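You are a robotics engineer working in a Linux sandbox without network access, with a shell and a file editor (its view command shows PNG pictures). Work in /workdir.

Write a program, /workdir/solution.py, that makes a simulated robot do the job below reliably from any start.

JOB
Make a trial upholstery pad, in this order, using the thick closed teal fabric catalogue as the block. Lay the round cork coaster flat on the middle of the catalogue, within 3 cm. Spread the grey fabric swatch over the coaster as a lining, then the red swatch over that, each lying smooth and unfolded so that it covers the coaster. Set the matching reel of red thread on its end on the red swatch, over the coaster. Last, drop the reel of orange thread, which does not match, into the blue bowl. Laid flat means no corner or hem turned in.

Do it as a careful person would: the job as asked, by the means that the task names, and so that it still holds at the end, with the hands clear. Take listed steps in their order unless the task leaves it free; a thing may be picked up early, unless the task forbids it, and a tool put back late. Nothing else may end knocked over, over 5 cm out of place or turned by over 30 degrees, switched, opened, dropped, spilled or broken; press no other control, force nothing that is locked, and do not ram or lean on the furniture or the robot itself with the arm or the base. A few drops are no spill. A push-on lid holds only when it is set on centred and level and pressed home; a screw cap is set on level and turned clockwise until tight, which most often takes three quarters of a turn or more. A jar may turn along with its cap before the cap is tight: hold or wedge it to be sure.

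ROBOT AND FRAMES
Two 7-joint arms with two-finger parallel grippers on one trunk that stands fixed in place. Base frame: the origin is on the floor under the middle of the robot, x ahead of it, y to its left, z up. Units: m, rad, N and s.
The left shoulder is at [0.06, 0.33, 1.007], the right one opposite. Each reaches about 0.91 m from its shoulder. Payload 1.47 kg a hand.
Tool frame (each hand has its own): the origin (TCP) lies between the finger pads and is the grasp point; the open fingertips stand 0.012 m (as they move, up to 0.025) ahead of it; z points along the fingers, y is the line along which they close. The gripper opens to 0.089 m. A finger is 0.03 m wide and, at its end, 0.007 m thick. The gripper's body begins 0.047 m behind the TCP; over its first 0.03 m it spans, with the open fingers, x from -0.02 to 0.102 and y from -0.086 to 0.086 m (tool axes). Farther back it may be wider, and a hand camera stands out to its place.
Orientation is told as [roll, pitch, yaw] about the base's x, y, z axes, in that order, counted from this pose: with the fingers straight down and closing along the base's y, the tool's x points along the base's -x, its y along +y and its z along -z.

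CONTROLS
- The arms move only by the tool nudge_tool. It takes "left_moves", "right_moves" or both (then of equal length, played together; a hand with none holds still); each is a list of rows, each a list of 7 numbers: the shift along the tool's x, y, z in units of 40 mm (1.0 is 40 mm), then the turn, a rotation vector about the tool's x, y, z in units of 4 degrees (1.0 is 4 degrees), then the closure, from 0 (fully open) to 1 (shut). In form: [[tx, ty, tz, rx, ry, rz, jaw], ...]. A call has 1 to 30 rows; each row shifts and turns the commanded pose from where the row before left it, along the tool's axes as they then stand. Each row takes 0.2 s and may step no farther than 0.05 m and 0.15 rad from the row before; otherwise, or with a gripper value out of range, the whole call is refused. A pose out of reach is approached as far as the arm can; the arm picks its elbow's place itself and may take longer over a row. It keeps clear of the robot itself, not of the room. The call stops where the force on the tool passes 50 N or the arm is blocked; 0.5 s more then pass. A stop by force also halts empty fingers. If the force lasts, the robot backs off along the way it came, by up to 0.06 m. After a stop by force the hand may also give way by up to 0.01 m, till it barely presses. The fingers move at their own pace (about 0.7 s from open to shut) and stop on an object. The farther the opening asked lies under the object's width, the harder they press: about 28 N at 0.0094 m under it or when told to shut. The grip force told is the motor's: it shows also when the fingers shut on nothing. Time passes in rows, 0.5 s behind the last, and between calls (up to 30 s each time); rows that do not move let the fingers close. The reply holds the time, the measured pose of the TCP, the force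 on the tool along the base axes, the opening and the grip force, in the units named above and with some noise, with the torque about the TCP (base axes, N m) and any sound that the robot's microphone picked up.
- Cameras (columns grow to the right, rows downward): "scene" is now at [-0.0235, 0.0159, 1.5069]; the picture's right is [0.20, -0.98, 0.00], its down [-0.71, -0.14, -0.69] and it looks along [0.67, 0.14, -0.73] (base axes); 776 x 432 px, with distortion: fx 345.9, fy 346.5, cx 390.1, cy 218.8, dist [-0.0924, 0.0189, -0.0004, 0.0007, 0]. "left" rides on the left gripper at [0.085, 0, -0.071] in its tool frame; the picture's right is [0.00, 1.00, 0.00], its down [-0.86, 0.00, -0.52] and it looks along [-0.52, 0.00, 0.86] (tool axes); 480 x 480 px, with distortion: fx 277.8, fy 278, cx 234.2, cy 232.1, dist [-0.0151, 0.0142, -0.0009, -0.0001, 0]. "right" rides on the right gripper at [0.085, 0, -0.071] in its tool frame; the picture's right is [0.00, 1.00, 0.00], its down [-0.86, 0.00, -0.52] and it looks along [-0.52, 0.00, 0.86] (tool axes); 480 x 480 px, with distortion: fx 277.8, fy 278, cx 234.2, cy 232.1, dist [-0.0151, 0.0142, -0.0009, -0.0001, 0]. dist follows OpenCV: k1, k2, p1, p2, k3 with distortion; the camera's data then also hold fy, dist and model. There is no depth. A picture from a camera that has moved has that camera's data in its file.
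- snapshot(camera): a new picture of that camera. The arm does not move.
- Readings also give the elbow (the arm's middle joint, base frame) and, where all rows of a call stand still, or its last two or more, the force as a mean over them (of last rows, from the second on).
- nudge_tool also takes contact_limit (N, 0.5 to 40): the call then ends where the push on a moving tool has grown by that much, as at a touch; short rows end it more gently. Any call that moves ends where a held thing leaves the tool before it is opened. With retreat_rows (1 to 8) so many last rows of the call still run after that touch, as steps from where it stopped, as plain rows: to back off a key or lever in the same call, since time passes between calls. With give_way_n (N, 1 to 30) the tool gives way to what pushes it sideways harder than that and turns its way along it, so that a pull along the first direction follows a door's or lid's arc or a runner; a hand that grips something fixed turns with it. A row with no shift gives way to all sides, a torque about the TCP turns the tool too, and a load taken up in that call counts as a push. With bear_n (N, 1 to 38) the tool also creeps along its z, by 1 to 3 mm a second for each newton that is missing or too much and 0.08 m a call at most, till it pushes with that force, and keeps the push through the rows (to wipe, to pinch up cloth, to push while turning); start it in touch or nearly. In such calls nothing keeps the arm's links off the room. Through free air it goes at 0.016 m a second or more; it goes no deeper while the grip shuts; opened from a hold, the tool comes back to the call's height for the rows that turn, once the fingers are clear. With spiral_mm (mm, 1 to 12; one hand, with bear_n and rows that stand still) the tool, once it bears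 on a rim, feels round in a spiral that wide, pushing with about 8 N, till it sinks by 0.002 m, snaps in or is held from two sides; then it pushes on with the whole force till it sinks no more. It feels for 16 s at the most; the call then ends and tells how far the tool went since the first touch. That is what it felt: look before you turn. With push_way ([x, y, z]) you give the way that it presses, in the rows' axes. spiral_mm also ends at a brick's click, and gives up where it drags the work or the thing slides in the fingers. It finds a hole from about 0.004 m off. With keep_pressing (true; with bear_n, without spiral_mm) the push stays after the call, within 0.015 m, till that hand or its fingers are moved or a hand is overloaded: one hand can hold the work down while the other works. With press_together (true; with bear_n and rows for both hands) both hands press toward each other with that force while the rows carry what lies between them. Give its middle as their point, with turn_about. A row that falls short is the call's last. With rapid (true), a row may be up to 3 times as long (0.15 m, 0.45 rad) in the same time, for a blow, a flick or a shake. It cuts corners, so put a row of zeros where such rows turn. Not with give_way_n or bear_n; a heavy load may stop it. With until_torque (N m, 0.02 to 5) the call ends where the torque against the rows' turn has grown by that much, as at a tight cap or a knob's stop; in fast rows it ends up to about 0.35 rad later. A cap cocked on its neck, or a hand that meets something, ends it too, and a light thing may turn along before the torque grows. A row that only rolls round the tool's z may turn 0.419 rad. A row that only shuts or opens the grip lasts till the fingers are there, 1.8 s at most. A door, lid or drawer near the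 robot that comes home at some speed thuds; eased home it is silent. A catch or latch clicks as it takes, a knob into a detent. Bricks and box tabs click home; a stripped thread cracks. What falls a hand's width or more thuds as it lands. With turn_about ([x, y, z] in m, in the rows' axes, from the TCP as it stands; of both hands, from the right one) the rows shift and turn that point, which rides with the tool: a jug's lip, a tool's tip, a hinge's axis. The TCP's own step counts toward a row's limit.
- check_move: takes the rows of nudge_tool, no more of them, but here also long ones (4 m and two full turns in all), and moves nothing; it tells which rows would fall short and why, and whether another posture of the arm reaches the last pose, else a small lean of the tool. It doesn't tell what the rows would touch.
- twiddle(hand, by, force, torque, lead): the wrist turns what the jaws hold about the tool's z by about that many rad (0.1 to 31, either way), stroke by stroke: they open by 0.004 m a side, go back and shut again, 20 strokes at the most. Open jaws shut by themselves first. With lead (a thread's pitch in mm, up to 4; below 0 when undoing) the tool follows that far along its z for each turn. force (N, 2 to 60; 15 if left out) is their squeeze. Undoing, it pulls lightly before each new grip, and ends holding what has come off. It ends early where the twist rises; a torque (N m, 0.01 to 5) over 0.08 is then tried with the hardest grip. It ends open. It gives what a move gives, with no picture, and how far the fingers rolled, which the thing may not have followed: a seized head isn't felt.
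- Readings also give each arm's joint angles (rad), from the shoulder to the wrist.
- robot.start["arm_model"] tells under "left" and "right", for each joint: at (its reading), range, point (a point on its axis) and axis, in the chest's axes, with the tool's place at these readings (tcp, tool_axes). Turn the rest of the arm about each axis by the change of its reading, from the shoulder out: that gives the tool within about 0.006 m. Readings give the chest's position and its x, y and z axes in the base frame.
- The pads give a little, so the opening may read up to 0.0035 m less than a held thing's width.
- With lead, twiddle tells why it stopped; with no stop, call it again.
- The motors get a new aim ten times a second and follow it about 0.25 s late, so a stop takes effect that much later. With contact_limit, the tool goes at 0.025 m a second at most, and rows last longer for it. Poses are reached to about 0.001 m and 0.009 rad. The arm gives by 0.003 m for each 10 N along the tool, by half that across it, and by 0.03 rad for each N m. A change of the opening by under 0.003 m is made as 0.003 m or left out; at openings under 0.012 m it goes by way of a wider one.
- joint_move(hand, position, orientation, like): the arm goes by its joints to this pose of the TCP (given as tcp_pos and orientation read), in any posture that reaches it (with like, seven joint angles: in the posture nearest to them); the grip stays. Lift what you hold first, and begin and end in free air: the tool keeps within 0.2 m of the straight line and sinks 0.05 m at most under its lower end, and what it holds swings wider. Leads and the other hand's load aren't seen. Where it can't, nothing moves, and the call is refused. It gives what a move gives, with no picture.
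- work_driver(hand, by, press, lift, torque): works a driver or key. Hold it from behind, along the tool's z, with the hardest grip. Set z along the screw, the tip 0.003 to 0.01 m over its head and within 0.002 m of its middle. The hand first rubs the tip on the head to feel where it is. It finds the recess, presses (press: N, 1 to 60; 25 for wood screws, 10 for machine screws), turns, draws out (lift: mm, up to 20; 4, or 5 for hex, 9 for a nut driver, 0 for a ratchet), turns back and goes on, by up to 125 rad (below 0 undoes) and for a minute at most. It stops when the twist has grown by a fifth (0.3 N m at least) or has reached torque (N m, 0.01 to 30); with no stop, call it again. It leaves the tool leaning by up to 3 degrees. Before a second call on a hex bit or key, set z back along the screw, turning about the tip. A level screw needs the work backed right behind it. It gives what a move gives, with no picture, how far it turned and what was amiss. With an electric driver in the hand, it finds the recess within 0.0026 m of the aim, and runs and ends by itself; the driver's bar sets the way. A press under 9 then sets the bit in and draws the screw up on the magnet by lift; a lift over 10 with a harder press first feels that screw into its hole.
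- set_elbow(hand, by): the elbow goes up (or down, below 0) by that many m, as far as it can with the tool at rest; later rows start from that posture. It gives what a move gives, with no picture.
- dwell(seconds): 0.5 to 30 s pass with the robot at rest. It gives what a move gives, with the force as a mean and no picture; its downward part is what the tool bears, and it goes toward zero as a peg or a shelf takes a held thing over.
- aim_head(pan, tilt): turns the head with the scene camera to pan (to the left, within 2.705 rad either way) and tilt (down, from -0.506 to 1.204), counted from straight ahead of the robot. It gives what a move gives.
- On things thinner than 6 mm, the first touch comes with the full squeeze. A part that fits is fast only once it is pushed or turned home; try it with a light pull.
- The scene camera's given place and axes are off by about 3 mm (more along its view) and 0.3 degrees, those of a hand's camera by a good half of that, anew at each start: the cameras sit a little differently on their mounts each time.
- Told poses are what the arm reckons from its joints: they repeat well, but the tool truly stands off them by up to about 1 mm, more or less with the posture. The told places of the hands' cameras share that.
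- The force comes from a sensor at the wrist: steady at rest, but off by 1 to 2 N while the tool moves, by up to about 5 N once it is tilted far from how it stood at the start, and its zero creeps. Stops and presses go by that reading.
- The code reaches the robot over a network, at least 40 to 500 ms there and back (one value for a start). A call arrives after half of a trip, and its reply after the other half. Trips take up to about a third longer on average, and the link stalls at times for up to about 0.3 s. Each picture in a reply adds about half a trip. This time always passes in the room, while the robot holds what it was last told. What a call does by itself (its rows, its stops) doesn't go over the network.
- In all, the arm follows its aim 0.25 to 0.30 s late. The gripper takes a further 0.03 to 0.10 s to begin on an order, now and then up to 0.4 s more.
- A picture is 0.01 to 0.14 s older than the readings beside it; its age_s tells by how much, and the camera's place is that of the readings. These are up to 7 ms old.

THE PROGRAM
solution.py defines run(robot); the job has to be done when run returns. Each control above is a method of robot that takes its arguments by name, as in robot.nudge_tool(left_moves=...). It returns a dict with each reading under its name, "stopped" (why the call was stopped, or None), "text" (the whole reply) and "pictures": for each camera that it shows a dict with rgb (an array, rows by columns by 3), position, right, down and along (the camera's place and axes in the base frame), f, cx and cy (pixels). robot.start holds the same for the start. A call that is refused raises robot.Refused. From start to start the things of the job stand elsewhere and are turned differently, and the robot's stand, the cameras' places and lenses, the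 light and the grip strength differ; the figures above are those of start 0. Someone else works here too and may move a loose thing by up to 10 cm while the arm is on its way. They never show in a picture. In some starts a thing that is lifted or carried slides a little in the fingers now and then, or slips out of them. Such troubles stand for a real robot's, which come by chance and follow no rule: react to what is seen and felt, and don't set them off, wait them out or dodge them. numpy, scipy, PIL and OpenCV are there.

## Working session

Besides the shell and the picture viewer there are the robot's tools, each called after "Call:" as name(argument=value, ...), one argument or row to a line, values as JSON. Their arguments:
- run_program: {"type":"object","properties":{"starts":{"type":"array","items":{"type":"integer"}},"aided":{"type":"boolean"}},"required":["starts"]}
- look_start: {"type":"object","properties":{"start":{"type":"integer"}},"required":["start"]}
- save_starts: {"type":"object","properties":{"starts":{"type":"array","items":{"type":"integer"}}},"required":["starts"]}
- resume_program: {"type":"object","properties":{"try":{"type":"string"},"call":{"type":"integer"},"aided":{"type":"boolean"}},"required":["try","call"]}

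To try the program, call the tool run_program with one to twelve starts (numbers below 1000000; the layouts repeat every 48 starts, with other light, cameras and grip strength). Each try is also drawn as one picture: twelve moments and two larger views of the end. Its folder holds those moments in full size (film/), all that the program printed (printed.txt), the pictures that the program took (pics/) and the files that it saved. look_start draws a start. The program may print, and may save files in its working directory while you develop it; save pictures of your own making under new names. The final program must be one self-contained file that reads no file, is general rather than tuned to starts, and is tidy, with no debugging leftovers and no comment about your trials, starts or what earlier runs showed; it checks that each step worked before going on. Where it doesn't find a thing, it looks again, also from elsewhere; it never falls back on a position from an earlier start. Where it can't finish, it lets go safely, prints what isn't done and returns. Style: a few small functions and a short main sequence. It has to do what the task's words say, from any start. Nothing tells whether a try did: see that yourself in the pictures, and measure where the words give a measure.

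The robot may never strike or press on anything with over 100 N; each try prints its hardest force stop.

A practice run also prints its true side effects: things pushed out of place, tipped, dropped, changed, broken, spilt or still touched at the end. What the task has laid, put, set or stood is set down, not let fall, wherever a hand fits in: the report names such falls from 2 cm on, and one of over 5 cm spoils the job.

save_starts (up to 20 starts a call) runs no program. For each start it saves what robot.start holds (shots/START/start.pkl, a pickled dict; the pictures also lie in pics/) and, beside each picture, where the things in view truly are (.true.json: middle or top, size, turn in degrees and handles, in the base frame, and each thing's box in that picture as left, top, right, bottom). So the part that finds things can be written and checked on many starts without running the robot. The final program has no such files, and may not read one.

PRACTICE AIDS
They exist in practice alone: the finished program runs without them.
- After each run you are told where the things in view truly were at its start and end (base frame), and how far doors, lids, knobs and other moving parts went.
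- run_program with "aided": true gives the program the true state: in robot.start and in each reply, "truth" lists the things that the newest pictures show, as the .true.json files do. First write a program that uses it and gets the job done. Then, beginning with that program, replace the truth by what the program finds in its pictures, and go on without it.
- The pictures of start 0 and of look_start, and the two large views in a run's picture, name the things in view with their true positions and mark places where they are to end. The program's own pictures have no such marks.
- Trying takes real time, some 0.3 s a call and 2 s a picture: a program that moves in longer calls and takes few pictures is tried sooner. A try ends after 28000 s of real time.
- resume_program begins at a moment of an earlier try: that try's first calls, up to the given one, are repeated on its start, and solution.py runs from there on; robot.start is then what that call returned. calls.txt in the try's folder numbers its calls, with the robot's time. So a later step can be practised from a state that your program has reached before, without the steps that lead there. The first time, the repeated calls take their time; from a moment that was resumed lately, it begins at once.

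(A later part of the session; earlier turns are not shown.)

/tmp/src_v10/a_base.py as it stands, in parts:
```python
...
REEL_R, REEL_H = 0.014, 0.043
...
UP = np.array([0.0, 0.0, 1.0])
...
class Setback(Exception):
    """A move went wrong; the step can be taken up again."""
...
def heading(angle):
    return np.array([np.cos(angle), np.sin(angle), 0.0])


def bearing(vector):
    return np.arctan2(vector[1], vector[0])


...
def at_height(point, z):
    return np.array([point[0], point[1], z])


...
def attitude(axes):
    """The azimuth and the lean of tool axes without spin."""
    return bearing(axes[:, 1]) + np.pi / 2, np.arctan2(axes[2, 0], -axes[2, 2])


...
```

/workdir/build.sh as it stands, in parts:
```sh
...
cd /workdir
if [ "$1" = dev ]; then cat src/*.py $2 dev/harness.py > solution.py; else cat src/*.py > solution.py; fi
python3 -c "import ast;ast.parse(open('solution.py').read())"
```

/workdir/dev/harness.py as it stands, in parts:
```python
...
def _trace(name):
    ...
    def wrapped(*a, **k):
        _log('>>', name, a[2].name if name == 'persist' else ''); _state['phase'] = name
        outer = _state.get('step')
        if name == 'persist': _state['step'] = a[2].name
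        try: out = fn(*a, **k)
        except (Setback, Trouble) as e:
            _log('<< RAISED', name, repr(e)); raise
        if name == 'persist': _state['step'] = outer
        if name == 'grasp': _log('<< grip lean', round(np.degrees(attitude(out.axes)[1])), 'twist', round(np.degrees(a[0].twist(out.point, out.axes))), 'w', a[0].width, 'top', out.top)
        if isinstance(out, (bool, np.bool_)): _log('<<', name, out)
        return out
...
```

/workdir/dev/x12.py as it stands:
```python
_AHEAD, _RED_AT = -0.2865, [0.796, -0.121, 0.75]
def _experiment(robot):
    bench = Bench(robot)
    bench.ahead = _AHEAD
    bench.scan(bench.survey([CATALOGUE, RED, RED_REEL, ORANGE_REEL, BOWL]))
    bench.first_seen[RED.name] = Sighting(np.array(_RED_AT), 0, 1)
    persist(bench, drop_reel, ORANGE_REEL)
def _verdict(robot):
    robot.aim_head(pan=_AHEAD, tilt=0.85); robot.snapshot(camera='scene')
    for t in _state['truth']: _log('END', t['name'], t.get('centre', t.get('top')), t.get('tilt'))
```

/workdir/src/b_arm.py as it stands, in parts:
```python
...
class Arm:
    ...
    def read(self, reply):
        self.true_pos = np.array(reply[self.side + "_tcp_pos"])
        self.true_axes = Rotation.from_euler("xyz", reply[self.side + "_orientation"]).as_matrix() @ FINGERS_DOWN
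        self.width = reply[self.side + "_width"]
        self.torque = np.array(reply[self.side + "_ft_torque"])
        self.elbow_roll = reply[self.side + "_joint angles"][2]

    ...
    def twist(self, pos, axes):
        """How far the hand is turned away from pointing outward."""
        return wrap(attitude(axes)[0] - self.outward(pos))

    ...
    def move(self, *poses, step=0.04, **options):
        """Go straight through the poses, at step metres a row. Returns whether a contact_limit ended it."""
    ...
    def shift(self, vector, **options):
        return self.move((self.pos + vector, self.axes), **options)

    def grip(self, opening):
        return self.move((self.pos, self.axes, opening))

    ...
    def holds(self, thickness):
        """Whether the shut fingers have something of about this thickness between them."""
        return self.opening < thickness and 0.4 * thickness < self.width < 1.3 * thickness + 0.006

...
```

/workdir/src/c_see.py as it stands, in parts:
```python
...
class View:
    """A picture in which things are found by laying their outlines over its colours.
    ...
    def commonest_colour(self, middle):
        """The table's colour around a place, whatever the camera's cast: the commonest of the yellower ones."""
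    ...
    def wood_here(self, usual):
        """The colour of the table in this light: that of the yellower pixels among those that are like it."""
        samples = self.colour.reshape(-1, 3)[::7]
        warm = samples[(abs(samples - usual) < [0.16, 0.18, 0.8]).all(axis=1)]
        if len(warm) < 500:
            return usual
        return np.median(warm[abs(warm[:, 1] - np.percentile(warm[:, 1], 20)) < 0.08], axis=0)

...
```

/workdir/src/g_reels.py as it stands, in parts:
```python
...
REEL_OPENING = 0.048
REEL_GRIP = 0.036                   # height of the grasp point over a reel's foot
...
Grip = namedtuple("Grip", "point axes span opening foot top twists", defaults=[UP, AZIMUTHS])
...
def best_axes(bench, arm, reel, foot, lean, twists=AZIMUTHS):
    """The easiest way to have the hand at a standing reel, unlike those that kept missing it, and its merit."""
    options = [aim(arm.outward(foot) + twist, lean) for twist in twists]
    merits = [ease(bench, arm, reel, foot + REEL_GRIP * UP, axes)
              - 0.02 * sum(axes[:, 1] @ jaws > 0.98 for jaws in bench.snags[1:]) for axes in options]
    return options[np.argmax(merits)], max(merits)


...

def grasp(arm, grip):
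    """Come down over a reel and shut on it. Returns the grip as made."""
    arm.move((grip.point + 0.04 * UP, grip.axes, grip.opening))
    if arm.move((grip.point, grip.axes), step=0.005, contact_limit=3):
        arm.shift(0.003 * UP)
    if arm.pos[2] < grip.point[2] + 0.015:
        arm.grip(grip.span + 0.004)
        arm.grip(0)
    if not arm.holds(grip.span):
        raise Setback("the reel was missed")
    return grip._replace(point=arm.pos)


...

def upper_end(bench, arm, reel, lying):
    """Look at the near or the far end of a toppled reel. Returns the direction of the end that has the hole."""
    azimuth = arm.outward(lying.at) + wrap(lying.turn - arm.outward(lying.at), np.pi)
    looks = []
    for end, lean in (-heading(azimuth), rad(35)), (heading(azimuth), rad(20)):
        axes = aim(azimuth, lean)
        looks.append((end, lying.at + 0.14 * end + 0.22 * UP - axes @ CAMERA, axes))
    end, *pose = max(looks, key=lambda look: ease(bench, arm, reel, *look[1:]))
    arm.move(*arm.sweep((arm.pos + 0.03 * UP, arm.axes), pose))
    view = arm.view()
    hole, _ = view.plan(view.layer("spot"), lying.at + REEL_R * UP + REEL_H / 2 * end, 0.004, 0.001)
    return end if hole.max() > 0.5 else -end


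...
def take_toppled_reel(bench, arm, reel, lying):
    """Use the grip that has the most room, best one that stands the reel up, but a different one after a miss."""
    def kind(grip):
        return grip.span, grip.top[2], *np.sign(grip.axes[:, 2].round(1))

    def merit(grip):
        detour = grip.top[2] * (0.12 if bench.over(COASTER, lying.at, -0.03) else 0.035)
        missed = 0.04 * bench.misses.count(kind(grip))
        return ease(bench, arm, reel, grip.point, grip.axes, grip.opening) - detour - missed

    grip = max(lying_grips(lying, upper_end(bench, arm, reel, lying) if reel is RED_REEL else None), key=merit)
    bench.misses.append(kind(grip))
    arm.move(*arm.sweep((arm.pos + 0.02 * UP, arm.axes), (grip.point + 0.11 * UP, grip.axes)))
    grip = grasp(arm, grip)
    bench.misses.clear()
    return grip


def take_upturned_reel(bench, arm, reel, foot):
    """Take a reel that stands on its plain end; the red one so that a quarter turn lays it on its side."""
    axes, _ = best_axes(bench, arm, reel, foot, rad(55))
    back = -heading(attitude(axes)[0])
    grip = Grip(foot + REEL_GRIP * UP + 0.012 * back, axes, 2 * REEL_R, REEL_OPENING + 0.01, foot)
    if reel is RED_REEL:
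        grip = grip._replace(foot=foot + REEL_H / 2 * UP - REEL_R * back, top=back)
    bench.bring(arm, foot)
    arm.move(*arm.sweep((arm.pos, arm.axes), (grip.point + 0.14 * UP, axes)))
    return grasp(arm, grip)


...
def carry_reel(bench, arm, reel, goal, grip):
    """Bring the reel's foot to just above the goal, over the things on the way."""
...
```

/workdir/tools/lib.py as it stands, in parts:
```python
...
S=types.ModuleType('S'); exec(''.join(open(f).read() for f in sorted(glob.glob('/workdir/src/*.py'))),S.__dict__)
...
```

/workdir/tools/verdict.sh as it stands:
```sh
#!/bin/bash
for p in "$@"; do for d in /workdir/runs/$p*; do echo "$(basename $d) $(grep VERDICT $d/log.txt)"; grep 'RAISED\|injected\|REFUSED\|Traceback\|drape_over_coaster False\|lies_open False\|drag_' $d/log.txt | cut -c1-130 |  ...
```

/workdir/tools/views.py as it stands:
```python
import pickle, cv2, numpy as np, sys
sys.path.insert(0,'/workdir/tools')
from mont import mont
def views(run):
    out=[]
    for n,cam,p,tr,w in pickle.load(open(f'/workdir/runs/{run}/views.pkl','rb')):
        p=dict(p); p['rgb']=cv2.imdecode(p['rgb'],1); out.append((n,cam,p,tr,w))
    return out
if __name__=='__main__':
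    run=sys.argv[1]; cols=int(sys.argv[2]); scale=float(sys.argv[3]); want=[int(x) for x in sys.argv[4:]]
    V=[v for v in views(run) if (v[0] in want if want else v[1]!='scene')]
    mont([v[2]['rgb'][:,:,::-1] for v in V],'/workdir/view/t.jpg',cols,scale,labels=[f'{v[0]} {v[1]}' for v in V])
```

```bash
cd /workdir; for d in runs/081*; do echo "$(basename $d) $(grep VERDICT $d/log.txt | cut -c22-)"; grep injected $d/log.txt | sed 's/array//g' | cut -c22-; done; tools/verdict.sh 081_start5002 | cut -c1-150 | head -30
```

```text
081_start5001 GOOD coaster 1 | margin 12 open 0.99 top 0.789 | margin 6 open 1.0 top 0.791 | reel 2 tilt 0 | bowl 4 | setbacks 0 slips 0 drapes 4 pinches 2
 {'scene': ([0.55, 0.55, 0.55]), 'left': ([0.55, 0.55, 0.55]), 'right': ([1.25, 1.25, 1.25])}
081_start5002 BAD coaster 1 | margin 12 open 1.0 top 0.789 | margin 5 open 1.0 top 0.791 | reel 121 tilt 90 | bowl 176 | setbacks 5 slips 1 drapes 4 pinches 2
 {'scene': ([0.6, 1. , 1.3]), 'left': ([1.15, 0.85, 1.15]), 'right': ([1.25, 1.25, 1.25])}
081_start5003 BAD coaster 450 | reel 688 tilt 0 | bowl 134 | setbacks 1 slips 0 drapes 0 pinches 0
 {'scene': ([0.6, 1. , 1.3]), 'left': ([1.25, 1.25, 1.25]), 'right': ([0.55, 0.55, 0.55])}
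081_start5004 GOOD coaster 1 | margin 6 open 0.99 top 0.79 | margin 5 open 1.0 top 0.792 | reel 3 tilt 1 | bowl 16 | setbacks 0 slips 0 drapes 4 pinches 2
 {'scene': ([0.8, 1.1, 0.8]), 'left': ([0.75, 0.95, 1.4 ]), 'right': ([0.8, 1.1, 0.8])}
081_start5005 GOOD coaster 4 | margin 10 open 1.0 top 0.789 | margin 11 open 1.0 top 0.792 | reel 4 tilt 0 | bowl 2 | setbacks 0 slips 0 drapes 3 pinches 2
 {'scene': ([0.55, 0.55, 0.55]), 'left': ([0.6, 1. , 1.3]), 'right': ([0.8, 1.1, 0.8])}
081_start5006 GOOD coaster 4 | margin 9 open 1.0 top 0.788 | margin 7 open 1.0 top 0.791 | reel 3 tilt 0 | bowl 3 | setbacks 0 slips 0 drapes 3 pinches 2
 {'scene': ([0.75, 0.95, 1.4 ]), 'left': ([0.8, 1.1, 0.8]), 'right': ([0.55, 0.55, 0.55])}
081_start5007 GOOD coaster 2 | margin 8 open 1.0 top 0.788 | margin 7 open 1.0 top 0.79 | reel 1 tilt 0 | bowl 2 | setbacks 1 slips 0 drapes 4 pinches 2
 {'scene': ([0.75, 0.95, 1.4 ]), 'left': ([0.8, 1.1, 0.8]), 'right': ([1.25, 1.25, 1.25])}
081_start5008 GOOD coaster 4 | margin 8 open 1.0 top 0.789 | margin 12 open 1.0 top 0.791 | reel 5 tilt 0 | bowl 1 | setbacks 0 slips 0 drapes 4 pinches 2
 {'scene': ([1.25, 1.25, 1.25]), 'left': ([1.15, 0.85, 1.15]), 'right': ([1.15, 0.85, 1.15])}
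081_start5009 BAD coaster 2 | margin 11 open 1.0 top 0.789 | margin 9 open 1.0 top 0.79 | reel 1 tilt 1 | bowl 321 | setbacks 1 slips 0 drapes 4 pinches 2
 {'scene': ([1.25, 1.25, 1.25]), 'left': ([0.75, 0.95, 1.4 ]), 'right': ([0.8, 1.1, 0.8])}
081_start5010 GOOD coaster 3 | margin 7 open 1.0 top 0.789 | margin 12 open 1.0 top 0.792 | reel 3 tilt 0 | bowl 3 | setbacks 2 slips 0 drapes 4 pinches 2
 {'scene': ([1.3 , 0.95, 0.68]), 'left': ([0.6, 1. , 1.3]), 'right': ([1.25, 1.25, 1.25])}
081_start5011 BAD coaster 8 | margin -2 open 1.0 top 0.786 | margin 7 open 1.0 top 0.792 | reel 4 tilt 0 | bowl 14 | setbacks 0 slips 0 drapes 4 pinches 2
 {'scene': ([1.3 , 0.95, 0.68]), 'left': ([0.8, 1.1, 0.8]), 'right': ([0.55, 0.55, 0.55])}
081_start5012 GOOD coaster 7 | margin 10 open 1.0 top 0.788 | margin 5 open 1.0 top 0.791 | reel 2 tilt 0 | bowl 2 | setbacks 0 slips 0 drapes 2 pinches 2
 {'scene': ([0.8, 1.1, 0.8]), 'left': ([1.25, 1.25, 1.25]), 'right': ([0.55, 0.55, 0.55])}
081_start5002 [195  398.2] VERDICT BAD coaster 1 | margin 12 open 1.0 top 0.789 | margin 5 open 1.0 top 0.791 | reel 121 tilt 90 | bowl 176 | setbacks
      [  0    0.0] injected {'scene': array([0.6, 1. , 1.3]), 'left': array([1.15, 0.85, 1.15]), 'right': array([1.25, 1.25, 1.25])}
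      [140  291.5] << RAISED grasp Setback('the reel was missed')
      [140  291.5] << RAISED take_reel Setback('the reel was missed')
      [161  331.9] << RAISED carry_reel Setback('stopped in row 12 (right hand): the held thing left the tool; the commanded pose is now
      [192  392.4] << RAISED take_reel Trouble('the red reel is not to be found within reach')
      [192  392.4] << RAISED persist Trouble('the red reel is not to be found within reach')
```

```bash
cd /workdir && awk -F'[][ ]+' '$2>=130 && $2<=165' runs/081_start5002/log.txt | sed 's/ q \[[^]]*\] el [0-9.]*//' | cut -c1-200; cat tools/vs.py
```

```text
[130  272.9]   joint l [0.274 0.644 1.081] w 0.0887 F [ 0.2 -0.2 -0.3]  
[131  275.8]   joint r [ 0.405 -0.488  1.08 ] w 0.0887 F [-0.6  0.4 -0.6]  
[132  278.1]   joint r [ 0.369 -0.11   1.08 ] w 0.0887 F [-0.1 -0.3 -0.6]  
[133  280.0]   nudge r [ 0.489 -0.025  0.996] w 0.0887 F [-0.2 -0.5 -1.8]  
[134  280.0] SEE catalogue 0.78 ok [0.598 0.047 0.75 ] -90 err [ 3. -2.] centre=[0.595, 0.049, 0.764] tilt=0
[134  280.0] SEE catalogue 0.78 ok [0.598 0.047 0.75 ] -90 err [ 3. -2.] centre=[0.595, 0.049, 0.764] tilt=0
[134  280.0] SEE red reel 0.01 NO [0.568 0.037 0.786] 0 err [ 63. 288.] centre=[0.505, -0.251, 0.771] tilt=0
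[134  280.0] >> take_reel 
[135  284.5]   nudge r [ 0.492 -0.258  0.878] w 0.0484 F [-1.   0.  -3.2]  
[136  284.5] SEE red reel -0.00 NO [ 0.407 -0.364  0.75 ] -108 err [ -98. -113.] centre=[0.505, -0.251, 0.771] tilt=0
[136  284.5] SEE red reel 0.55 ok [ 0.507 -0.254  0.75 ] 0 err [ 2. -3.] centre=[0.505, -0.251, 0.771] tilt=0
[136  284.5] >> grasp 
[137  286.4]   nudge r [ 0.507 -0.254  0.827] w 0.0484 F [-0.8  0.3 -3.1]  
[138  289.0]   nudge r [ 0.507 -0.254  0.786] w 0.0484 F [-0.9  0.2 -3. ] {'contact_limit': 3, 'T': array([ 0.02, -0.37, -0.04])} 
[139  290.3]   nudge r [ 0.507 -0.254  0.786] w 0.0325 F [-0.9  0.4 -3. ]  
[140  291.5]   nudge r [ 0.507 -0.254  0.786] w 0.0 F [-0.9  0.3 -3. ]  
[140  291.5] << RAISED grasp Setback('the reel was missed')
[140  291.5] << RAISED take_reel Setback('the reel was missed')
[141  293.2]   nudge r [ 0.507 -0.254  0.786] w 0.0229 F [-0.9  0.3 -3. ]  
[142  295.5]   nudge r [ 0.506 -0.254  0.906] w 0.0887 F [-1.   0.2 -3.3]  
[143  298.0]   nudge r [ 0.492 -0.027  0.996] w 0.0887 F [ 0.  -0.9 -1.8]  
[144  298.0] SEE catalogue 0.78 ok [0.598 0.045 0.75 ] -90 err [ 3. -4.] centre=[0.595, 0.049, 0.764] tilt=0
[144  298.0] SEE catalogue 0.78 ok [0.598 0.045 0.75 ] -90 err [ 3. -4.] centre=[0.595, 0.049, 0.764] tilt=0
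[144  298.0] SEE red reel 0.00 NO [0.568 0.042 0.786] 0 err [ 45. 229.] centre=[0.523, -0.187, 0.771] tilt=0
[144  298.0] >> take_reel 
[145  301.6]   nudge r [ 0.481 -0.258  0.877] w 0.0476 F [-0.9  0.3 -2.8]  
[146  301.6] SEE red reel -0.00 NO [ 0.397 -0.364  0.75 ] -108 err [-157.  -53.] centre=[0.554, -0.311, 0.771] tilt=0
[146  301.6] SEE red reel 0.00 NO [ 0.495 -0.272  0.75 ] 0 err [-59.  39.] centre=[0.554, -0.311, 0.771] tilt=0
[147  304.4]   nudge r [ 0.433 -0.266  1.08 ] w 0.0476 F [-0.5 -0.1 -0.9]  
[148  307.5]   joint r [ 0.098 -0.708  1.08 ] w 0.0476 F [-0.1  0.5  0. ]  
[150  308.8] SEE red reel 0.29 ok [ 0.535 -0.189  0.75 ] -14 err [12. -2.] centre=[0.523, -0.187, 0.771] tilt=0
[150  308.8] SEE red reel 0.29 ok [ 0.535 -0.189  0.75 ] -14 err [12. -2.] centre=[0.523, -0.187, 0.771] tilt=0
[151  313.1]   joint r [ 0.405 -0.49   1.08 ] w 0.0476 F [-0.5  0.3 -0.6]  
[152  316.1]   joint r [ 0.371 -0.112  1.08 ] w 0.0476 F [-0.3 -0.3 -0.6]  
[153  318.1]   nudge r [ 0.492 -0.028  0.994] w 0.0476 F [-0.5 -0.8 -1.9]  
[154  318.1] SEE catalogue 0.77 ok [0.598 0.047 0.75 ] -90 err [ 3. -2.] centre=[0.595, 0.049, 0.764] tilt=0
[154  318.1] SEE catalogue 0.77 ok [0.598 0.047 0.75 ] -90 err [ 3. -2.] centre=[0.595, 0.049, 0.764] tilt=0
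[154  318.1] SEE red reel 0.00 NO [0.569 0.038 0.786] 0 err [ 46. 225.] centre=[0.523, -0.187, 0.771] tilt=0
[154  318.1] >> take_reel 
[155  321.5]   nudge r [ 0.511 -0.196  0.877] w 0.0476 F [-0.4  0.  -3. ]  
[156  321.5] SEE red reel 0.00 NO [ 0.425 -0.299  0.75 ] -108 err [-129.   12.] centre=[0.554, -0.311, 0.771] tilt=0
[156  321.5] SEE red reel 0.84 ok [ 0.525 -0.189  0.75 ] 0 err [ 2. -2.] centre=[0.523, -0.187, 0.771] tilt=0
[156  321.5] >> grasp 
[157  323.7]   nudge r [ 0.514 -0.193  0.826] w 0.0476 F [-0.7  0.  -3. ]  
[158  326.3]   nudge r [ 0.514 -0.192  0.785] w 0.0476 F [-0.5 -0.1 -3. ] {'contact_limit': 3, 'T': array([ 0.09, -0.33, -0.01])} 
[159  327.6]   nudge r [ 0.514 -0.192  0.786] w 0.0316 F [-0.7 -0.1 -3. ]  
[160  328.8]   nudge r [ 0.514 -0.192  0.786] w 0.0275 F [-0.7  0.1 -2.7]  
[160  328.8] << grip lean 40 twist 0 w 0.0275 top [0. 0. 1.]
[160  328.8] >> carry_reel 
[161  331.9]   nudge r [ 0.542 -0.106  0.84 ] w 0.0 F [-0.6 -0.9 -2.9]  !! stopped in row 12 (right hand): the held thing left the tool; the commanded pose is now the measured one
[161  331.9] << RAISED carry_reel Setback('stopped in row 12 (right hand): the held thing left the tool; the commanded pose is now the measured one')
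[162  333.5]   nudge r [ 0.542 -0.106  0.84 ] w 0.0229 F [-0.6 -0.2 -3.1]  !! heard: thud, thud
[163  335.8]   nudge r [ 0.543 -0.107  0.96 ] w 0.0887 F [-0.3 -0.7 -3.1]  
[164  337.9]   nudge r [ 0.405 -0.171  1.08 ] w 0.0887 F [-0.6 -0.1 -0.7]  
[165  340.4]   joint r [ 0.39  -0.518  1.08 ] w 0.0887 F [-0.7  0.5 -0.5]  
"""vs.py RUN [cols] [size] [cams]: the views of a dev run"""
import sys; sys.path.insert(0,'/workdir/tools')
from lib import *
import cv2
cols=int(sys.argv[2]) if len(sys.argv)>2 else 4; sz=int(sys.argv[3]) if len(sys.argv)>3 else 360
T=[]
for v in views(sys.argv[1]):
    im=v[2]['rgb'][...,::-1]
    if v[1]=='scene':
        if len(sys.argv)>4: continue
        im=im[20:240,330:550]
    im=cv2.resize(np.ascontiguousarray(im),(sz,sz),interpolation=cv2.INTER_CUBIC); cv2.putText(im,f'{v[0]}{v[1][0]}',(2,14),0,0.5,(0,255,255),1); T.append(im)
while len(T)%cols: T.append(np.zeros((sz,sz,3),np.uint8))
cv2.imwrite('/workdir/view/t.jpg',np.vstack([np.hstack(T[i:i+cols]) for i in range(0,len(T),cols)]),[1,88])
```

```bash
cd /workdir && echo "runs with carry:"; grep -l ">> carry_reel" runs/*/log.txt | wc -l; grep -c ">> carry_reel" runs/*/log.txt | awk -F: '{s+=$2} END{print s}'; for f in $(grep -l "RAISED carry_reel" runs/*/log.txt); do d=$(dirname $f); echo "== $d inj=$(grep -c injected $f) $(grep VERDICT $f | cut -c14-26)"; grep -B1 -A1 "RAISED carry_reel" $f | grep -v RAISED | sed 's/ q \[[^]]*\] el [0-9.]*//; s/; the commanded.*//' | cut -c1-170; done | head -90
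```

```text
runs with carry:
122
309
== runs/020_start20 inj=0 
[134  303.9]   nudge r [ 0.539 -0.188  0.84 ] w 0.0 F [0.1 0.3 0.2]  !! stopped in row 10 (right hand): the held thing left the tool
[135  305.6]   nudge r [ 0.539 -0.188  0.84 ] w 0.0228 F [0.2 0.2 0. ]  
== runs/020_start7 inj=0 
[134  250.6]   nudge r [ 0.648 -0.286  0.889] w 0.0 F [-0.1  0.9  0.4]  !! heard: thud | stopped in row 20 (right hand): the held thing left the tool
[135  252.0]   nudge r [ 0.648 -0.286  0.889] w 0.0228 F [0.  0.8 0.4]  
== runs/023_start31 inj=0 VERDICT BAD c
[162  369.3]   nudge l [ 0.537 -0.079  0.839] w 0.0 F [-0.4 -0.6 -0.1]  !! stopped in row 18 (left hand): the held thing left the tool
[163  371.0]   nudge l [ 0.537 -0.08   0.839] w 0.0228 F [-0.5 -0.4  0. ]  
== runs/025_start11 inj=5 VERDICT GOOD 
[168  390.0] !!!! injected slip ('red reel', 'carry_reel') 10
[169  391.8]   nudge r [ 0.598 -0.194  0.839] w 0.0229 F [0.2 0.  0. ]  
--
[239  550.8] !!!! injected slip ('orange reel', 'carry_reel') 22
[240  552.6]   nudge r [ 0.591 -0.421  0.89 ] w 0.0229 F [ 0.  -0.1  0. ]  
== runs/025_start12 inj=4 VERDICT BAD c
[158  291.4] !!!! injected slip ('red reel', 'carry_reel') 19
[159  292.8]   nudge r [ 0.615 -0.066  0.841] w 0.0228 F [ 0.5  0.3 -0.2]  
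== runs/025_start22 inj=4 VERDICT BAD c
[149  285.6] !!!! injected slip ('red reel', 'carry_reel') 19
[150  287.1]   nudge r [ 0.613 -0.109  0.84 ] w 0.0228 F [ 0.1  0.4 -0.2]  
--
[161  307.9]   nudge r [ 0.599 -0.099  0.838] w 0.0 F [ 0.1  0.6 -0.2]  !! stopped in row 6 (right hand): the held thing left the tool
[162  309.5]   nudge r [ 0.599 -0.099  0.838] w 0.0228 F [ 0.1  0.6 -0.4]  
--
[173  331.5]   nudge r [ 0.544 -0.022  0.832] w 0.0 F [ 0.1  0.  -0.3]  !! stopped in row 18 (right hand): the held thing left the tool
[174  333.1]   nudge r [ 0.544 -0.021  0.832] w 0.0228 F [-0.1  0.1  0. ]  
--
[188  361.6]   nudge l [ 0.489 -0.079  0.838] w 0.0 F [-0.6 -0.9  0. ]  !! stopped in row 5 (left hand): the held thing left the tool
[189  363.2]   nudge l [ 0.489 -0.079  0.838] w 0.0228 F [-0.9 -0.6  0.1]  
== runs/026_start22 inj=0 VERDICT GOOD 
[ 65  331.1]   nudge r [ 0.614 -0.112  0.84 ] w 0.0 F [-0.2  0.8  0.1]  !! stopped in row 9 (right hand): the held thing left the tool
[ 66  332.7]   nudge r [ 0.615 -0.113  0.84 ] w 0.0228 F [0.  0.4 0.1]  
== runs/027_start16 inj=2 VERDICT BAD c
[107  213.7] !!!! injected slip ('red reel', 'carry_reel') 9
[108  215.2]   nudge l [ 0.561 -0.171  0.841] w 0.0229 F [ 0.1  0.  -0.1]  
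--
[126  248.7] !!!! injected slip ('red reel', 'carry_reel') 7
[127  250.2]   nudge r [ 0.59  -0.208  0.835] w 0.0229 F [ 0.  -0.3  0.5]  
== runs/027_start24 inj=3 VERDICT GOOD 
[133  242.7] !!!! injected slip ('red reel', 'carry_reel') 6
[134  244.2]   nudge r [ 0.567 -0.242  0.841] w 0.0227 F [ 0.7 -0.2 -0.6]  
--
[151  278.2] !!!! injected slip ('red reel', 'carry_reel') 12
[152  279.7]   nudge l [ 0.546 -0.177  0.832] w 0.0227 F [-0.1 -0.1 -0.1]  
--
[211  396.0] !!!! injected slip ('orange reel', 'carry_reel') 20
[212  397.5]   nudge r [ 0.462 -0.557  0.889] w 0.0227 F [ 0.3  0.2 -0.6]  
== runs/027_start25 inj=4 VERDICT GOOD 
[142  273.0] !!!! injected slip ('red reel', 'carry_reel') 8
[143  274.4]   nudge l [ 0.438 -0.151  0.84 ] w 0.0228 F [0.2 1.3 0.4]  
--
[157  302.7] !!!! injected slip ('red reel', 'carry_reel') 25
[158  305.2]   nudge l [0.504 0.055 0.812] w 0.0428 F [0.2 1.7 2.1] {'contact_limit': 2.0} 
--
[196  378.3] !!!! injected slip ('orange reel', 'carry_reel') 14
[197  379.7]   nudge l [ 0.516 -0.25   0.89 ] w 0.0228 F [0.2 1.3 0.2]  
--
[218  413.0] !!!! injected slip ('orange reel', 'carry_reel') 7
[219  415.3]   nudge r [ 0.577 -0.387  0.88 ] w 0.0228 F [ 0.7  0.1 -0.6]  
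== runs/027_start26 inj=4 VERDICT GOOD 
[127  231.0] !!!! injected slip ('red reel', 'carry_reel') 8
[128  232.2]   nudge r [0.574 0.013 0.837] w 0.0047 F [-1.9  0.1  1.1] {'contact_limit': 2.0} 
--
[152  275.4] !!!! injected slip ('red reel', 'carry_reel') 9
[153  276.9]   nudge r [ 0.544 -0.048  0.838] w 0.0227 F [-1.9 -0.2  0.1]  
--
[190  357.0] !!!! injected slip ('orange reel', 'carry_reel') 16
[191  358.5]   nudge r [ 0.583 -0.381  0.889] w 0.0227 F [-1.1 -0.1  2. ]  
--
[203  383.8] !!!! injected slip ('orange reel', 'carry_reel') 26
[204  389.5]   nudge r [ 0.593 -0.482  0.811] w 0.0428 F [-0.9 -0.6  0. ] {'contact_limit': 2.0} 
== runs/027_start27 inj=4 VERDICT GOOD 
[115  234.4] !!!! injected slip ('red reel', 'carry_reel') 9
[116  235.9]   nudge l [ 0.504 -0.138  0.84 ] w 0.0229 F [-0.3 -0.2 -0.1]  
--
[131  262.2] !!!! injected slip ('red reel', 'carry_reel') 5
[132  263.8]   nudge l [ 0.546 -0.112  0.834] w 0.0229 F [-0.2 -0.1  0. ]  
--
[149  314.1]   nudge l [ 0.573 -0.004  0.834] w 0.0 F [-0.6  0.2  0.1]  !! stopped in row 25 (left hand): the held thing left the tool
[150  315.6]   nudge l [ 0.573 -0.004  0.834] w 0.0229 F [-0.4  0.2  0.1]  
--
[212  448.4] !!!! injected slip ('orange reel', 'carry_reel') 6
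[213  450.0]   nudge r [ 0.61  -0.354  0.889] w 0.0229 F [0.1 0.5 0.2]  
--
[243  502.1] !!!! injected slip ('orange reel', 'carry_reel') 9
[244  503.6]   nudge r [ 0.67  -0.411  0.847] w 0.0229 F [ 0.  -0.1  0.4]  
== runs/036_start22 inj=0 VERDICT BAD c
[178  372.8]   nudge r [ 0.588 -0.049  0.84 ] w 0.0 F [0.  0.4 0.1]  !! stopped in row 14 (right hand): the held thing left the tool
[179  374.4]   nudge r [ 0.588 -0.049  0.84 ] w 0.0228 F [ 0.2  0.5 -0.1]  
```

```bash
cd /workdir && for f in $(grep -l "held thing left" runs/*/log.txt); do d=$(dirname $f); grep -B3 "RAISED carry_reel.*row" $f | grep -E "grip lean|nudge.*held" | sed 's/ q \[[^]]*\] el [0-9.]*//; s/; the commanded.*//; s/ F \[[^]]*\]//; s/the held thing left the tool//' | cut -c1-130 | sed "s|^|$(basename $d) |"; done | grep -v "^02[57]" | head -50; echo; for p in 02 03 04 05 06 07 08; do echo $p $(cat runs/${p}*/log.txt 2>/dev/null | grep -c ">> carry_reel") $(cat runs/${p}*/log.txt 2>/dev/null | grep -c "RAISED carry_reel.*row"); done
```

```text
020_start20 [134  303.9]   nudge r [ 0.539 -0.188  0.84 ] w 0.0  !! stopped in row 10 (right hand): 
020_start7 [134  250.6]   nudge r [ 0.648 -0.286  0.889] w 0.0  !! heard: thud | stopped in row 20 (right hand): 
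023_start31 [162  369.3]   nudge l [ 0.537 -0.079  0.839] w 0.0  !! stopped in row 18 (left hand): 
026_start22 [ 65  331.1]   nudge r [ 0.614 -0.112  0.84 ] w 0.0  !! stopped in row 9 (right hand): 
036_start22 [177  369.5] << grip lean 40 twist 0 w 0.0271 top [0. 0. 1.]
036_start22 [178  372.8]   nudge r [ 0.588 -0.049  0.84 ] w 0.0  !! stopped in row 14 (right hand): 
036_start22 [191  393.7] << grip lean 55 twist -58 w 0.0271 top [-0.876  0.482 -0.   ]
036_start22 [192  395.8]   nudge r [ 0.555 -0.046  0.837] w 0.0  !! stopped in row 7 (right hand): 
041_start106 [124  250.4] << grip lean 40 twist 1 w 0.0273 top [0. 0. 1.]
041_start106 [125  254.6]   nudge r [ 0.556 -0.088  0.84 ] w 0.0  !! stopped in row 18 (right hand): 
043_start102 [129  282.4] << grip lean 40 twist 0 w 0.0272 top [0. 0. 1.]
043_start102 [130  285.9]   nudge r [ 0.671 -0.14   0.84 ] w 0.0  !! stopped in row 13 (right hand): 
048_start126 [164  294.6] << grip lean 40 twist -1 w 0.0271 top [0. 0. 1.]
048_start126 [165  298.8]   nudge r [ 0.474 -0.217  0.889] w 0.0  !! stopped in row 19 (right hand): 
050_start151 [127  299.9] << grip lean 40 twist -30 w 0.0272 top [0. 0. 1.]
050_start151 [128  304.0]   nudge r [ 0.581 -0.212  0.84 ] w 0.0  !! stopped in row 16 (right hand): 
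081_start5002 [160  328.8] << grip lean 40 twist 0 w 0.0275 top [0. 0. 1.]
081_start5002 [161  331.9]   nudge r [ 0.542 -0.106  0.84 ] w 0.0  !! stopped in row 12 (right hand): 

02 101 8
03 18 2
04 97 3
05 33 1
06 0 0
07 1 0
08 41 1
```

```bash
cd /workdir && grep -E "SEE|>>|<<" runs/081_start5011/log.txt | uniq | sed -n '/persist grey/,/persist red reel/p' | cut -c1-170; echo; grep -E "SEE" runs/081_start5003/log.txt | uniq | cut -c1-100 | tail -8; echo; grep -E "SEE red reel|>>|<<" runs/081_start5009/log.txt | uniq | sed -n '/persist red reel/,$p' | cut -c1-130 | head -24
```

```text
[ 52  108.3] >> persist grey swatch
[ 54  110.1] SEE catalogue 0.96 ok [ 0.622 -0.177  0.75 ] 16 err [ 1. -0.] centre=[0.621, -0.177, 0.764] tilt=0
[ 56  113.7] SEE grey swatch 0.95 ok [0.846 0.039 0.75 ] 1 err [-0.  0.] centre=[0.846, 0.039, 0.751] lies_open=1.0 top_z=0.752
[ 56  113.7] >> lies_open 
[ 56  113.7] << lies_open True
[ 56  113.7] >> reach_for_hem 
[ 68  134.2] SEE grey swatch 0.57 ok [0.848 0.039 0.75 ] 1 err [0. 1.] centre=[0.848, 0.038, 0.751] lies_open=1.0 top_z=0.752
[ 68  134.2] >> pinch_up 
[ 69  142.1] >> peel_off 
[ 70  144.6] >> drape_over_coaster 
[ 72  149.3] SEE catalogue 0.65 ok [ 0.621 -0.177  0.75 ] 16 err [-0. -0.] centre=[0.621, -0.177, 0.764] tilt=0
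[ 72  149.3] >> drape 
[ 75  156.3] SEE grey swatch 0.62 ok [ 0.629 -0.208  0.778] 195 err [  5. -17.] centre=[0.624, -0.191, 0.787] lies_open=0.77 top_z=0.799
[ 75  156.3] >> peel_off 
[ 76  159.2] >> drape 
[ 79  166.6] SEE grey swatch 0.82 ok [ 0.634 -0.176  0.778] 214 err [ 0. -6.] centre=[0.634, -0.17, 0.784] lies_open=0.99 top_z=0.792
[ 79  166.6] << drape_over_coaster True
[ 79  166.6] >> release_and_pat 
[ 92  188.5] SEE catalogue 0.72 ok [ 0.621 -0.176  0.75 ] 16 err [-0.  1.] centre=[0.621, -0.177, 0.764] tilt=0
[ 94  190.3] SEE grey swatch 0.74 ok [ 0.632 -0.172  0.778] -49 err [-3. -0.] centre=[0.635, -0.172, 0.783] lies_open=1.0 top_z=0.787
[ 94  190.3] >> lies_open 
[ 94  190.3] << lies_open True
[ 94  190.3] >> persist red swatch
[ 96  192.1] SEE catalogue 0.72 ok [ 0.621 -0.176  0.75 ] 16 err [-0.  1.] centre=[0.621, -0.177, 0.764] tilt=0
[ 98  194.6] SEE red swatch 0.79 ok [ 0.843 -0.121  0.75 ] -3 err [-3.  0.] centre=[0.846, -0.121, 0.751] lies_open=1.0 top_z=0.752
[ 98  194.6] >> lies_open 
[ 98  194.6] << lies_open True
[ 98  194.6] >> reach_for_hem 
[108  211.8] SEE red swatch 0.51 ok [ 0.846 -0.125  0.75 ] -3 err [-1. -4.] centre=[0.847, -0.121, 0.751] lies_open=1.0 top_z=0.752
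[108  211.8] >> pinch_up 
[109  215.7] >> peel_off 
[110  218.1] >> drape_over_coaster 
[112  221.4] SEE catalogue 0.48 ok [ 0.621 -0.176  0.75 ] 16 err [-0.  1.] centre=[0.621, -0.177, 0.764] tilt=0
[112  221.4] >> drape 
[115  228.5] SEE red swatch 0.63 ok [ 0.626 -0.192  0.778] 469 err [-3. -4.] centre=[0.629, -0.188, 0.789] lies_open=0.9 top_z=0.806
[115  228.5] >> peel_off 
[116  231.2] >> drape 
[119  238.9] SEE red swatch 0.63 ok [ 0.627 -0.188  0.778] 470 err [-3. -4.] centre=[0.63, -0.184, 0.789] lies_open=0.9 top_z=0.805
[119  238.9] << drape_over_coaster True
[119  238.9] >> release_and_pat 
[127  249.8] SEE catalogue 0.69 ok [ 0.621 -0.177  0.75 ] 16 err [-0. -0.] centre=[0.621, -0.177, 0.764] tilt=0
[131  255.5] SEE red swatch 0.75 ok [ 0.626 -0.18   0.778] 23 err [-1.  1.] centre=[0.627, -0.181, 0.785] lies_open=1.0 top_z=0.792
[131  255.5] >> lies_open 
[131  255.5] << lies_open True
[131  255.5] >> persist red reel

[  5   10.2] SEE bowl 0.85 ok [ 0.582 -0.428  0.75 ] 5 err [ 2. -2.] centre=[0.58, -0.426, 0.793] ti
[ 11   22.0] SEE catalogue 0.75 ok [ 0.576 -0.051  0.75 ] 4 err [1. 2.] centre=[0.575, -0.053, 0.764
[ 13   26.0] SEE coaster 0.69 ok [0.659 0.387 0.75 ] 5 err [-1. -2.] centre=[0.66, 0.389, 0.753] til
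[ 15   28.2] SEE table corner 0.32 NO [0.489 0.476 0.75 ] -1 
[ 17   30.1] SEE table corner 0.32 NO [0.388 0.777 0.75 ] 2 
[ 19   33.4] SEE table corner 0.54 ok [0.491 0.446 0.75 ] -0 
[ 21   36.2] SEE table corner 0.45 NO [0.496 0.466 0.75 ] -2 
[ 23   39.2] SEE table corner 0.08 NO [0.604 0.492 0.75 ] -0 

[115  209.6] >> persist red reel
[123  223.8] SEE red reel 0.00 NO [0.579 0.299 0.786] 0 err [107. 285.] centre=[0.472, 0.014, 0.771] tilt=0
[123  223.8] >> take_reel 
[125  227.5] SEE red reel 0.00 NO [ 0.481 -0.236  0.75 ] -91 err [-111. -108.] centre=[0.592, -0.128, 0.771] tilt=0
[125  227.5] SEE red reel 0.89 ok [ 0.593 -0.128  0.75 ] 0 err [1. 0.] centre=[0.592, -0.128, 0.771] tilt=0
[125  227.5] >> grasp 
[129  233.5] << grip lean 40 twist -30 w 0.0274 top [0. 0. 1.]
[129  233.5] >> carry_reel 
[142  259.3] SEE red reel 0.05 NO [0.557 0.281 0.786] 0 err [-25.  -1.] centre=[0.582, 0.282, 0.808] tilt=0
[142  259.3] >> take_reel 
[144  261.7] SEE red reel 0.00 NO [0.554 0.272 0.786] -6 err [-28. -10.] centre=[0.582, 0.282, 0.808] tilt=0
[144  261.7] SEE red reel 0.85 ok [0.581 0.282 0.786] 0 err [-1.  0.] centre=[0.582, 0.282, 0.808] tilt=0
[144  261.7] >> grasp 
[148  267.7] << grip lean 40 twist 0 w 0.0274 top [0. 0. 1.]
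[148  267.7] >> carry_reel 
[156  278.9] SEE red reel 0.07 NO [0.557 0.28  0.786] 0 err [-26.   1.] centre=[0.583, 0.279, 0.808] tilt=0
[156  278.9] >> take_reel 
[158  282.1] SEE red reel 0.00 NO [0.573 0.27  0.786] 2 err [-10.  -9.] centre=[0.583, 0.279, 0.808] tilt=0
[158  282.1] SEE red reel 0.49 NO [0.582 0.28  0.786] 0 err [-1.  1.] centre=[0.583, 0.279, 0.808] tilt=0
[162  288.5] SEE red reel 0.45 ok [0.62  0.296 0.75 ] 3 err [37. 17.] centre=[0.583, 0.279, 0.808] tilt=0
[162  288.5] SEE red reel 0.39 ok [0.588 0.281 0.786] 3 err [5. 2.] centre=[0.583, 0.279, 0.808] tilt=0
[162  288.5] >> take_upturned_reel 
[164  295.1] >> grasp 
[168  300.8] << grip lean 55 twist 0 w 0.0277 top [-0.996  0.092 -0.   ]
```

```bash
cd /workdir && cat > /tmp/cast4.py <<'E'
import sys; sys.path.insert(0,'/workdir/tools')
from lib import *
from multiprocessing import Pool
def load(f):
    p={k:(np.array(v) if isinstance(v,list) else v) for k,v in json.load(open(f)).items()}; p['rgb']=np.ascontiguousarray(cv2.imread(f[:-5]+'.png')[...,::-1]); return p
def one(d):
    out=[]
    try: sc=load(d+'/pics/000_scene.json')
    except Exception: return out
    for cam in 'scene','left','right':
        p=load(d+f'/pics/000_{cam}.json'); v=S.View(p,np.zeros(3),None if cam=='scene' else 0.0888)
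        mid=S.at_height(0.62*S.heading(S.bearing(sc['along'])),0.75)
        try: w=v.wood_here(v.commonest_colour(mid))
        except Exception: continue
        g=np.exp(w[2]); rgb=np.array([g*np.exp(w[0]),g,g*np.exp(w[1])])-8
        body=np.median(p['rgb'][455:470,150:330].reshape(-1,3),axis=0) if cam!='scene' else np.zeros(3)
        out.append((d.split('/')[-1],cam,w,rgb,body))
    return out
ds={}
for d in sorted(glob.glob('/workdir/runs/*'))+sorted(glob.glob('/workdir/shots/*')):
    n=re.findall(r'\d+',d)[-1]
    if os.path.exists(d+'/pics/000_scene.json') and os.path.exists(d+'/pics/000_left.json'): ds.setdefault(int(n),d)
with Pool(6) as P: R=sum(P.map(one,ds.values()),[])
print(len(ds),len(R))
for cam in 'scene','left','right':
    W=np.array([x[2] for x in R if x[1]==cam]); C=np.array([x[3] for x in R if x[1]==cam])
    print(cam,np.percentile(W,[0,2,10,50,90,98,100],axis=0).T.round(2).tolist(),np.percentile(C,[0,2,50,98,100],axis=0).T.round().tolist())
for x in R:
    if abs(x[2][0]-0.18)>0.2 or abs(x[2][1]+0.3)>0.2 or x[3].max()>235: print(x)
E
python3 /tmp/cast4.py 2>&1 | cut -c1-330 | head -50
```

```text
307 916
scene [[0.06, 0.12, 0.16, 0.2, 0.24, 0.27, 0.3], [-0.39, -0.37, -0.34, -0.29, -0.25, -0.21, -0.18], [4.58, 4.68, 4.76, 4.86, 4.97, 5.07, 5.28]] [[113.0, 125.0, 149.0, 182.0, 233.0], [89.0, 100.0, 121.0, 151.0, 188.0], [64.0, 72.0, 88.0, 117.0, 137.0]]
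left [[-0.92, 0.08, 0.13, 0.17, 0.21, 0.24, 0.32], [-0.37, -0.33, -0.31, -0.27, -0.21, -0.08, 0.07], [4.69, 4.93, 5.06, 5.19, 5.31, 5.39, 5.43]] [[39.0, 149.0, 205.0, 248.0, 253.0], [101.0, 131.0, 172.0, 210.0, 220.0], [84.0, 102.0, 131.0, 165.0, 187.0]]
right [[0.06, 0.1, 0.14, 0.18, 0.22, 0.25, 0.29], [-0.41, -0.36, -0.33, -0.28, -0.23, -0.2, -0.18], [4.84, 4.89, 5.0, 5.13, 5.24, 5.3, 5.46]] [[141.0, 156.0, 193.0, 236.0, 252.0], [118.0, 126.0, 160.0, 193.0, 226.0], [80.0, 92.0, 119.0, 147.0, 176.0]]
('005_start0', 'left', array([ 0.172, -0.261,  5.392], dtype=float32), array([252.907, 211.667, 161.272], dtype=float32), array([164., 149., 144.]))
('014_start10', 'left', array([ 0.172, -0.265,  5.346], dtype=float32), array([241.2  , 201.866, 153.038], dtype=float32), array([207., 192., 180.]))
('014_start28', 'left', array([ 0.214, -0.322,  5.292], dtype=float32), array([238.286, 190.76 , 136.056], dtype=float32), array([139., 126., 116.]))
('017_start39', 'left', array([ 0.243, -0.35 ,  5.306], dtype=float32), array([249.138, 193.609, 134.109], dtype=float32), array([160., 139., 122.]))
('023_start8', 'left', array([ 0.148, -0.243,  5.36 ], dtype=float32), array([238.568, 204.692, 158.736], dtype=float32), array([173., 168., 165.]))
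('025_start11', 'right', array([ 0.182, -0.292,  5.316], dtype=float32), array([236.086, 195.49 , 143.924], dtype=float32), array([222., 208., 192.]))
('029_start42', 'left', array([ 0.244, -0.337,  5.27 ], dtype=float32), array([240.196, 186.424, 130.784], dtype=float32), array([163., 145., 132.]))
('029_start45', 'right', array([ 0.144, -0.265,  5.413], dtype=float32), array([251.135, 216.342, 164.062], dtype=float32), array([214., 206., 202.]))
('041_start106', 'left', array([ 0.176, -0.244,  5.352], dtype=float32), array([243.571, 202.982, 157.251], dtype=float32), array([204., 186., 178.]))
('041_start107', 'left', array([ 0.172, -0.296,  5.322], dtype=float32), array([235.245, 196.876, 144.399], dtype=float32), array([146., 135., 124.]))
('043_start112', 'right', array([ 0.219, -0.256,  5.298], dtype=float32), array([240.784, 191.854, 146.722], dtype=float32), array([231., 213., 210.]))
('043_start115', 'left', array([ 0.161, -0.253,  5.346], dtype=float32), array([238.645, 201.866, 154.96 ], dtype=float32), array([161., 155., 151.]))
('043_start121', 'left', array([ 0.178, -0.306,  5.342], dtype=float32), array([241.412, 200.847, 145.798], dtype=float32), array([173., 161., 149.]))
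('043_start121', 'right', array([ 0.244, -0.332,  5.284], dtype=float32), array([243.594, 189.187, 133.524], dtype=float32), array([193., 163., 137.]))
('048_start122', 'left', array([ 0.15 , -0.243,  5.36 ], dtype=float32), array([239.22 , 204.741, 158.82 ], dtype=float32), array([186., 175., 167.]))
('048_start127', 'left', array([ 0.172, -0.253,  5.341], dtype=float32), array([239.71 , 200.656, 153.958], dtype=float32), array([158., 150., 146.]))
('048_start129', 'left', array([ 0.191, -0.308,  5.32 ], dtype=float32), array([239.424, 196.457, 142.231], dtype=float32), array([171., 160., 146.]))
('049_start140', 'left', array([ 0.116, -0.231,  5.388], dtype=float32), array([237.727, 210.794, 165.727], dtype=float32), array([155., 153., 151.]))
('050_start150', 'left', array([ 0.115, -0.207,  5.399], dtype=float32), array([240.247, 213.256, 171.92 ], dtype=float32), array([171., 173., 176.]))
('050_start152', 'left', array([ 0.162, -0.262,  5.359], dtype=float32), array([241.87 , 204.583, 155.519], dtype=float32), array([167., 160., 154.]))
('054_start208', 'left', array([ 0.13 , -0.218,  5.43 ], dtype=float32), array([251.999, 220.202, 175.594], dtype=float32), array([163., 156., 155.]))
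('054_start209', 'right', array([ 0.208, -0.296,  5.302], dtype=float32), array([239.014, 192.67 , 141.192], dtype=float32), array([197., 175., 157.]))
('054_start212', 'left', array([ 0.112, -0.078,  5.197], dtype=float32), array([194.163, 172.767, 159.286], dtype=float32), array([167., 155., 147.]))
('055_start218', 'left', array([ 0.153, -0.212,  5.35 ], dtype=float32), array([237.411, 202.614, 162.446], dtype=float32), array([161., 157., 159.]))
('055_start220', 'left', array([ 0.195, -0.153,  5.307], dtype=float32), array([237.159, 193.781, 165.143], dtype=float32), array([161., 141., 130.]))
('055_start226', 'left', array([ 0.2  , -0.276,  5.342], dtype=float32), array([247.247, 200.891, 150.534], dtype=float32), array([163., 149., 141.]))
('074_start236', 'left', array([ 0.161, -0.257,  5.383], dtype=float32), array([247.704, 209.736, 160.42 ], dtype=float32), array([167., 158., 153.]))
('074_start237', 'left', array([ 0.222, -0.295,  5.274], dtype=float32), array([235.796, 187.272, 137.451], dtype=float32), array([148., 132., 123.]))
('075_start241', 'right', array([ 0.183, -0.274,  5.312], dtype=float32), array([235.551, 194.798, 146.172], dtype=float32), array([184., 173., 166.]))
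('075_start245', 'left', array([-0.831,  0.025,  4.688], dtype=float32), array([ 39.337, 100.619, 103.322], dtype=float32), array([134., 121., 112.]))
('076_start252', 'right', array([ 0.248, -0.313,  5.3  ], dtype=float32), array([248.698, 192.314, 138.546], dtype=float32), array([180., 156., 142.]))
('076_start263', 'right', array([ 0.103, -0.243,  5.457], dtype=float32), array([251.834, 226.351, 175.842], dtype=float32), array([189., 189., 188.]))
('077_start266', 'left', array([ 0.194, -0.289,  5.318], dtype=float32), array([239.482, 195.929, 144.754], dtype=float32), array([159., 146., 135.]))
('077_start267', 'left', array([ 0.17 , -0.305,  5.343], dtype=float32), array([239.813, 201.172, 146.194], dtype=float32), array([157., 146., 131.]))
('077_start273', 'left', array([-0.324, -0.02 ,  5.295], dtype=float32), array([136.076, 191.278, 187.234], dtype=float32), array([ 99., 163., 204.]))
('081_start5003', 'left', array([ 0.2  , -0.299,  5.356], dtype=float32), array([250.644, 203.795, 149.084], dtype=float32), array([166., 153., 144.]))
('081_start5011', 'left', array([ 0.169, -0.252,  5.352], dtype=float32), array([241.847, 203.022, 156.002], dtype=float32), array([182., 175., 174.]))
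('1014', 'left', array([ 0.169, -0.294,  5.382], dtype=float32), array([249.32 , 209.415, 153.99 ], dtype=float32), array([204., 194., 182.]))
('2013', 'left', array([ 0.183, -0.255,  5.326], dtype=float32), array([239.013, 197.631, 151.326], dtype=float32), array([141., 131., 128.]))
('2023', 'left', array([-0.919,  0.066,  4.849], dtype=float32), array([ 42.894, 119.574, 128.336], dtype=float32), array([131., 126., 121.]))
('2025', 'left', array([ 0.324, -0.291,  5.214], dtype=float32), array([246.005, 175.775, 129.381], dtype=float32), array([152., 121., 112.]))
('2026', 'left', array([-0.851,  0.033,  4.932], dtype=float32), array([ 51.184, 130.642, 135.257], dtype=float32), array([130., 114., 101.]))
('2036', 'left', array([ 0.145, -0.24 ,  5.388], dtype=float32), array([244.918, 210.818, 164.19 ], dtype=float32), array([152., 146., 144.]))
('2044', 'left', array([ 0.159, -0.285,  5.386], dtype=float32), array([247.801, 210.303, 156.102], dtype=float32), array([198., 171., 152.]))
('2069', 'left', array([-0.868,  0.067,  5.022], dtype=float32), array([ 55.664, 143.717, 154.248], dtype=float32), array([144., 134., 130.]))
('2071', 'left', array([-0.898,  0.058,  4.815], dtype=float32), array([ 42.244, 115.332, 122.644], dtype=float32), array([139., 128., 117.]))
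```

```bash
cd /workdir && python3 - <<'E'
p='src/g_reels.py'; s=open(p).read()
a=s.index('def grasp(arm, grip):'); b=s.index('def upper_end(')
s=s[:a]+'''def grasp(bench, arm, grip):
    """Come down over a reel and shut on it. Returns the grip as made."""
    arm.move((grip.point + 0.04 * UP, grip.axes, grip.opening))
    if arm.move((grip.point, grip.axes), step=0.005, contact_limit=3):
        arm.shift(0.003 * UP)
    if arm.pos[2] > grip.point[2] + 0.015:
        bench.snags.append(grip.axes[:, 1])
        raise Setback("the fingers came down on something")
    arm.grip(grip.span + 0.004)
    arm.grip(0)
    if not arm.holds(grip.span):
        raise Setback("the reel was missed")
    bench.misses, bench.snags = [], []
    return grip._replace(point=arm.pos)


def take_standing_reel(bench, arm, foot, axes):
    """Once the fingertips have come down on something, they reach less far past the reel."""
    short = 0.011 * bool(bench.snags) * heading(attitude(axes)[0])
    return grasp(bench, arm, Grip(foot + REEL_GRIP * UP - short, axes, 2 * REEL_R, REEL_OPENING, foot))


'''+s[b:]
s=s.replace('''    grip = grasp(arm, grip)
    bench.misses.clear()
    return grip
''','''    return grasp(bench, arm, grip)
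''')
s=s.replace("    return grasp(arm, grip)\n","    return grasp(bench, arm, grip)\n")
s=s.replace('''unlike those that kept missing it, and its merit."""''','''unlike those that kept snagging, and its merit."""''')
open(p,'w').write(s)
p='dev/harness.py'; s=open(p).read()
s=s.replace("a[0].twist(out.point, out.axes))), 'w', a[0].width","a[1].twist(out.point, out.axes))), 'w', a[1].width")
open(p,'w').write(s)
E
grep -n "grasp(" src/*.py; ./build.sh dev dev/x12.py; awk 'length>120' src/*.py
```

```text
src/g_reels.py:38:def grasp(bench, arm, grip):
src/g_reels.py:57:    return grasp(bench, arm, Grip(foot + REEL_GRIP * UP - short, axes, 2 * REEL_R, REEL_OPENING, foot))
src/g_reels.py:105:    return grasp(bench, arm, grip)
src/g_reels.py:117:    return grasp(bench, arm, grip)
```

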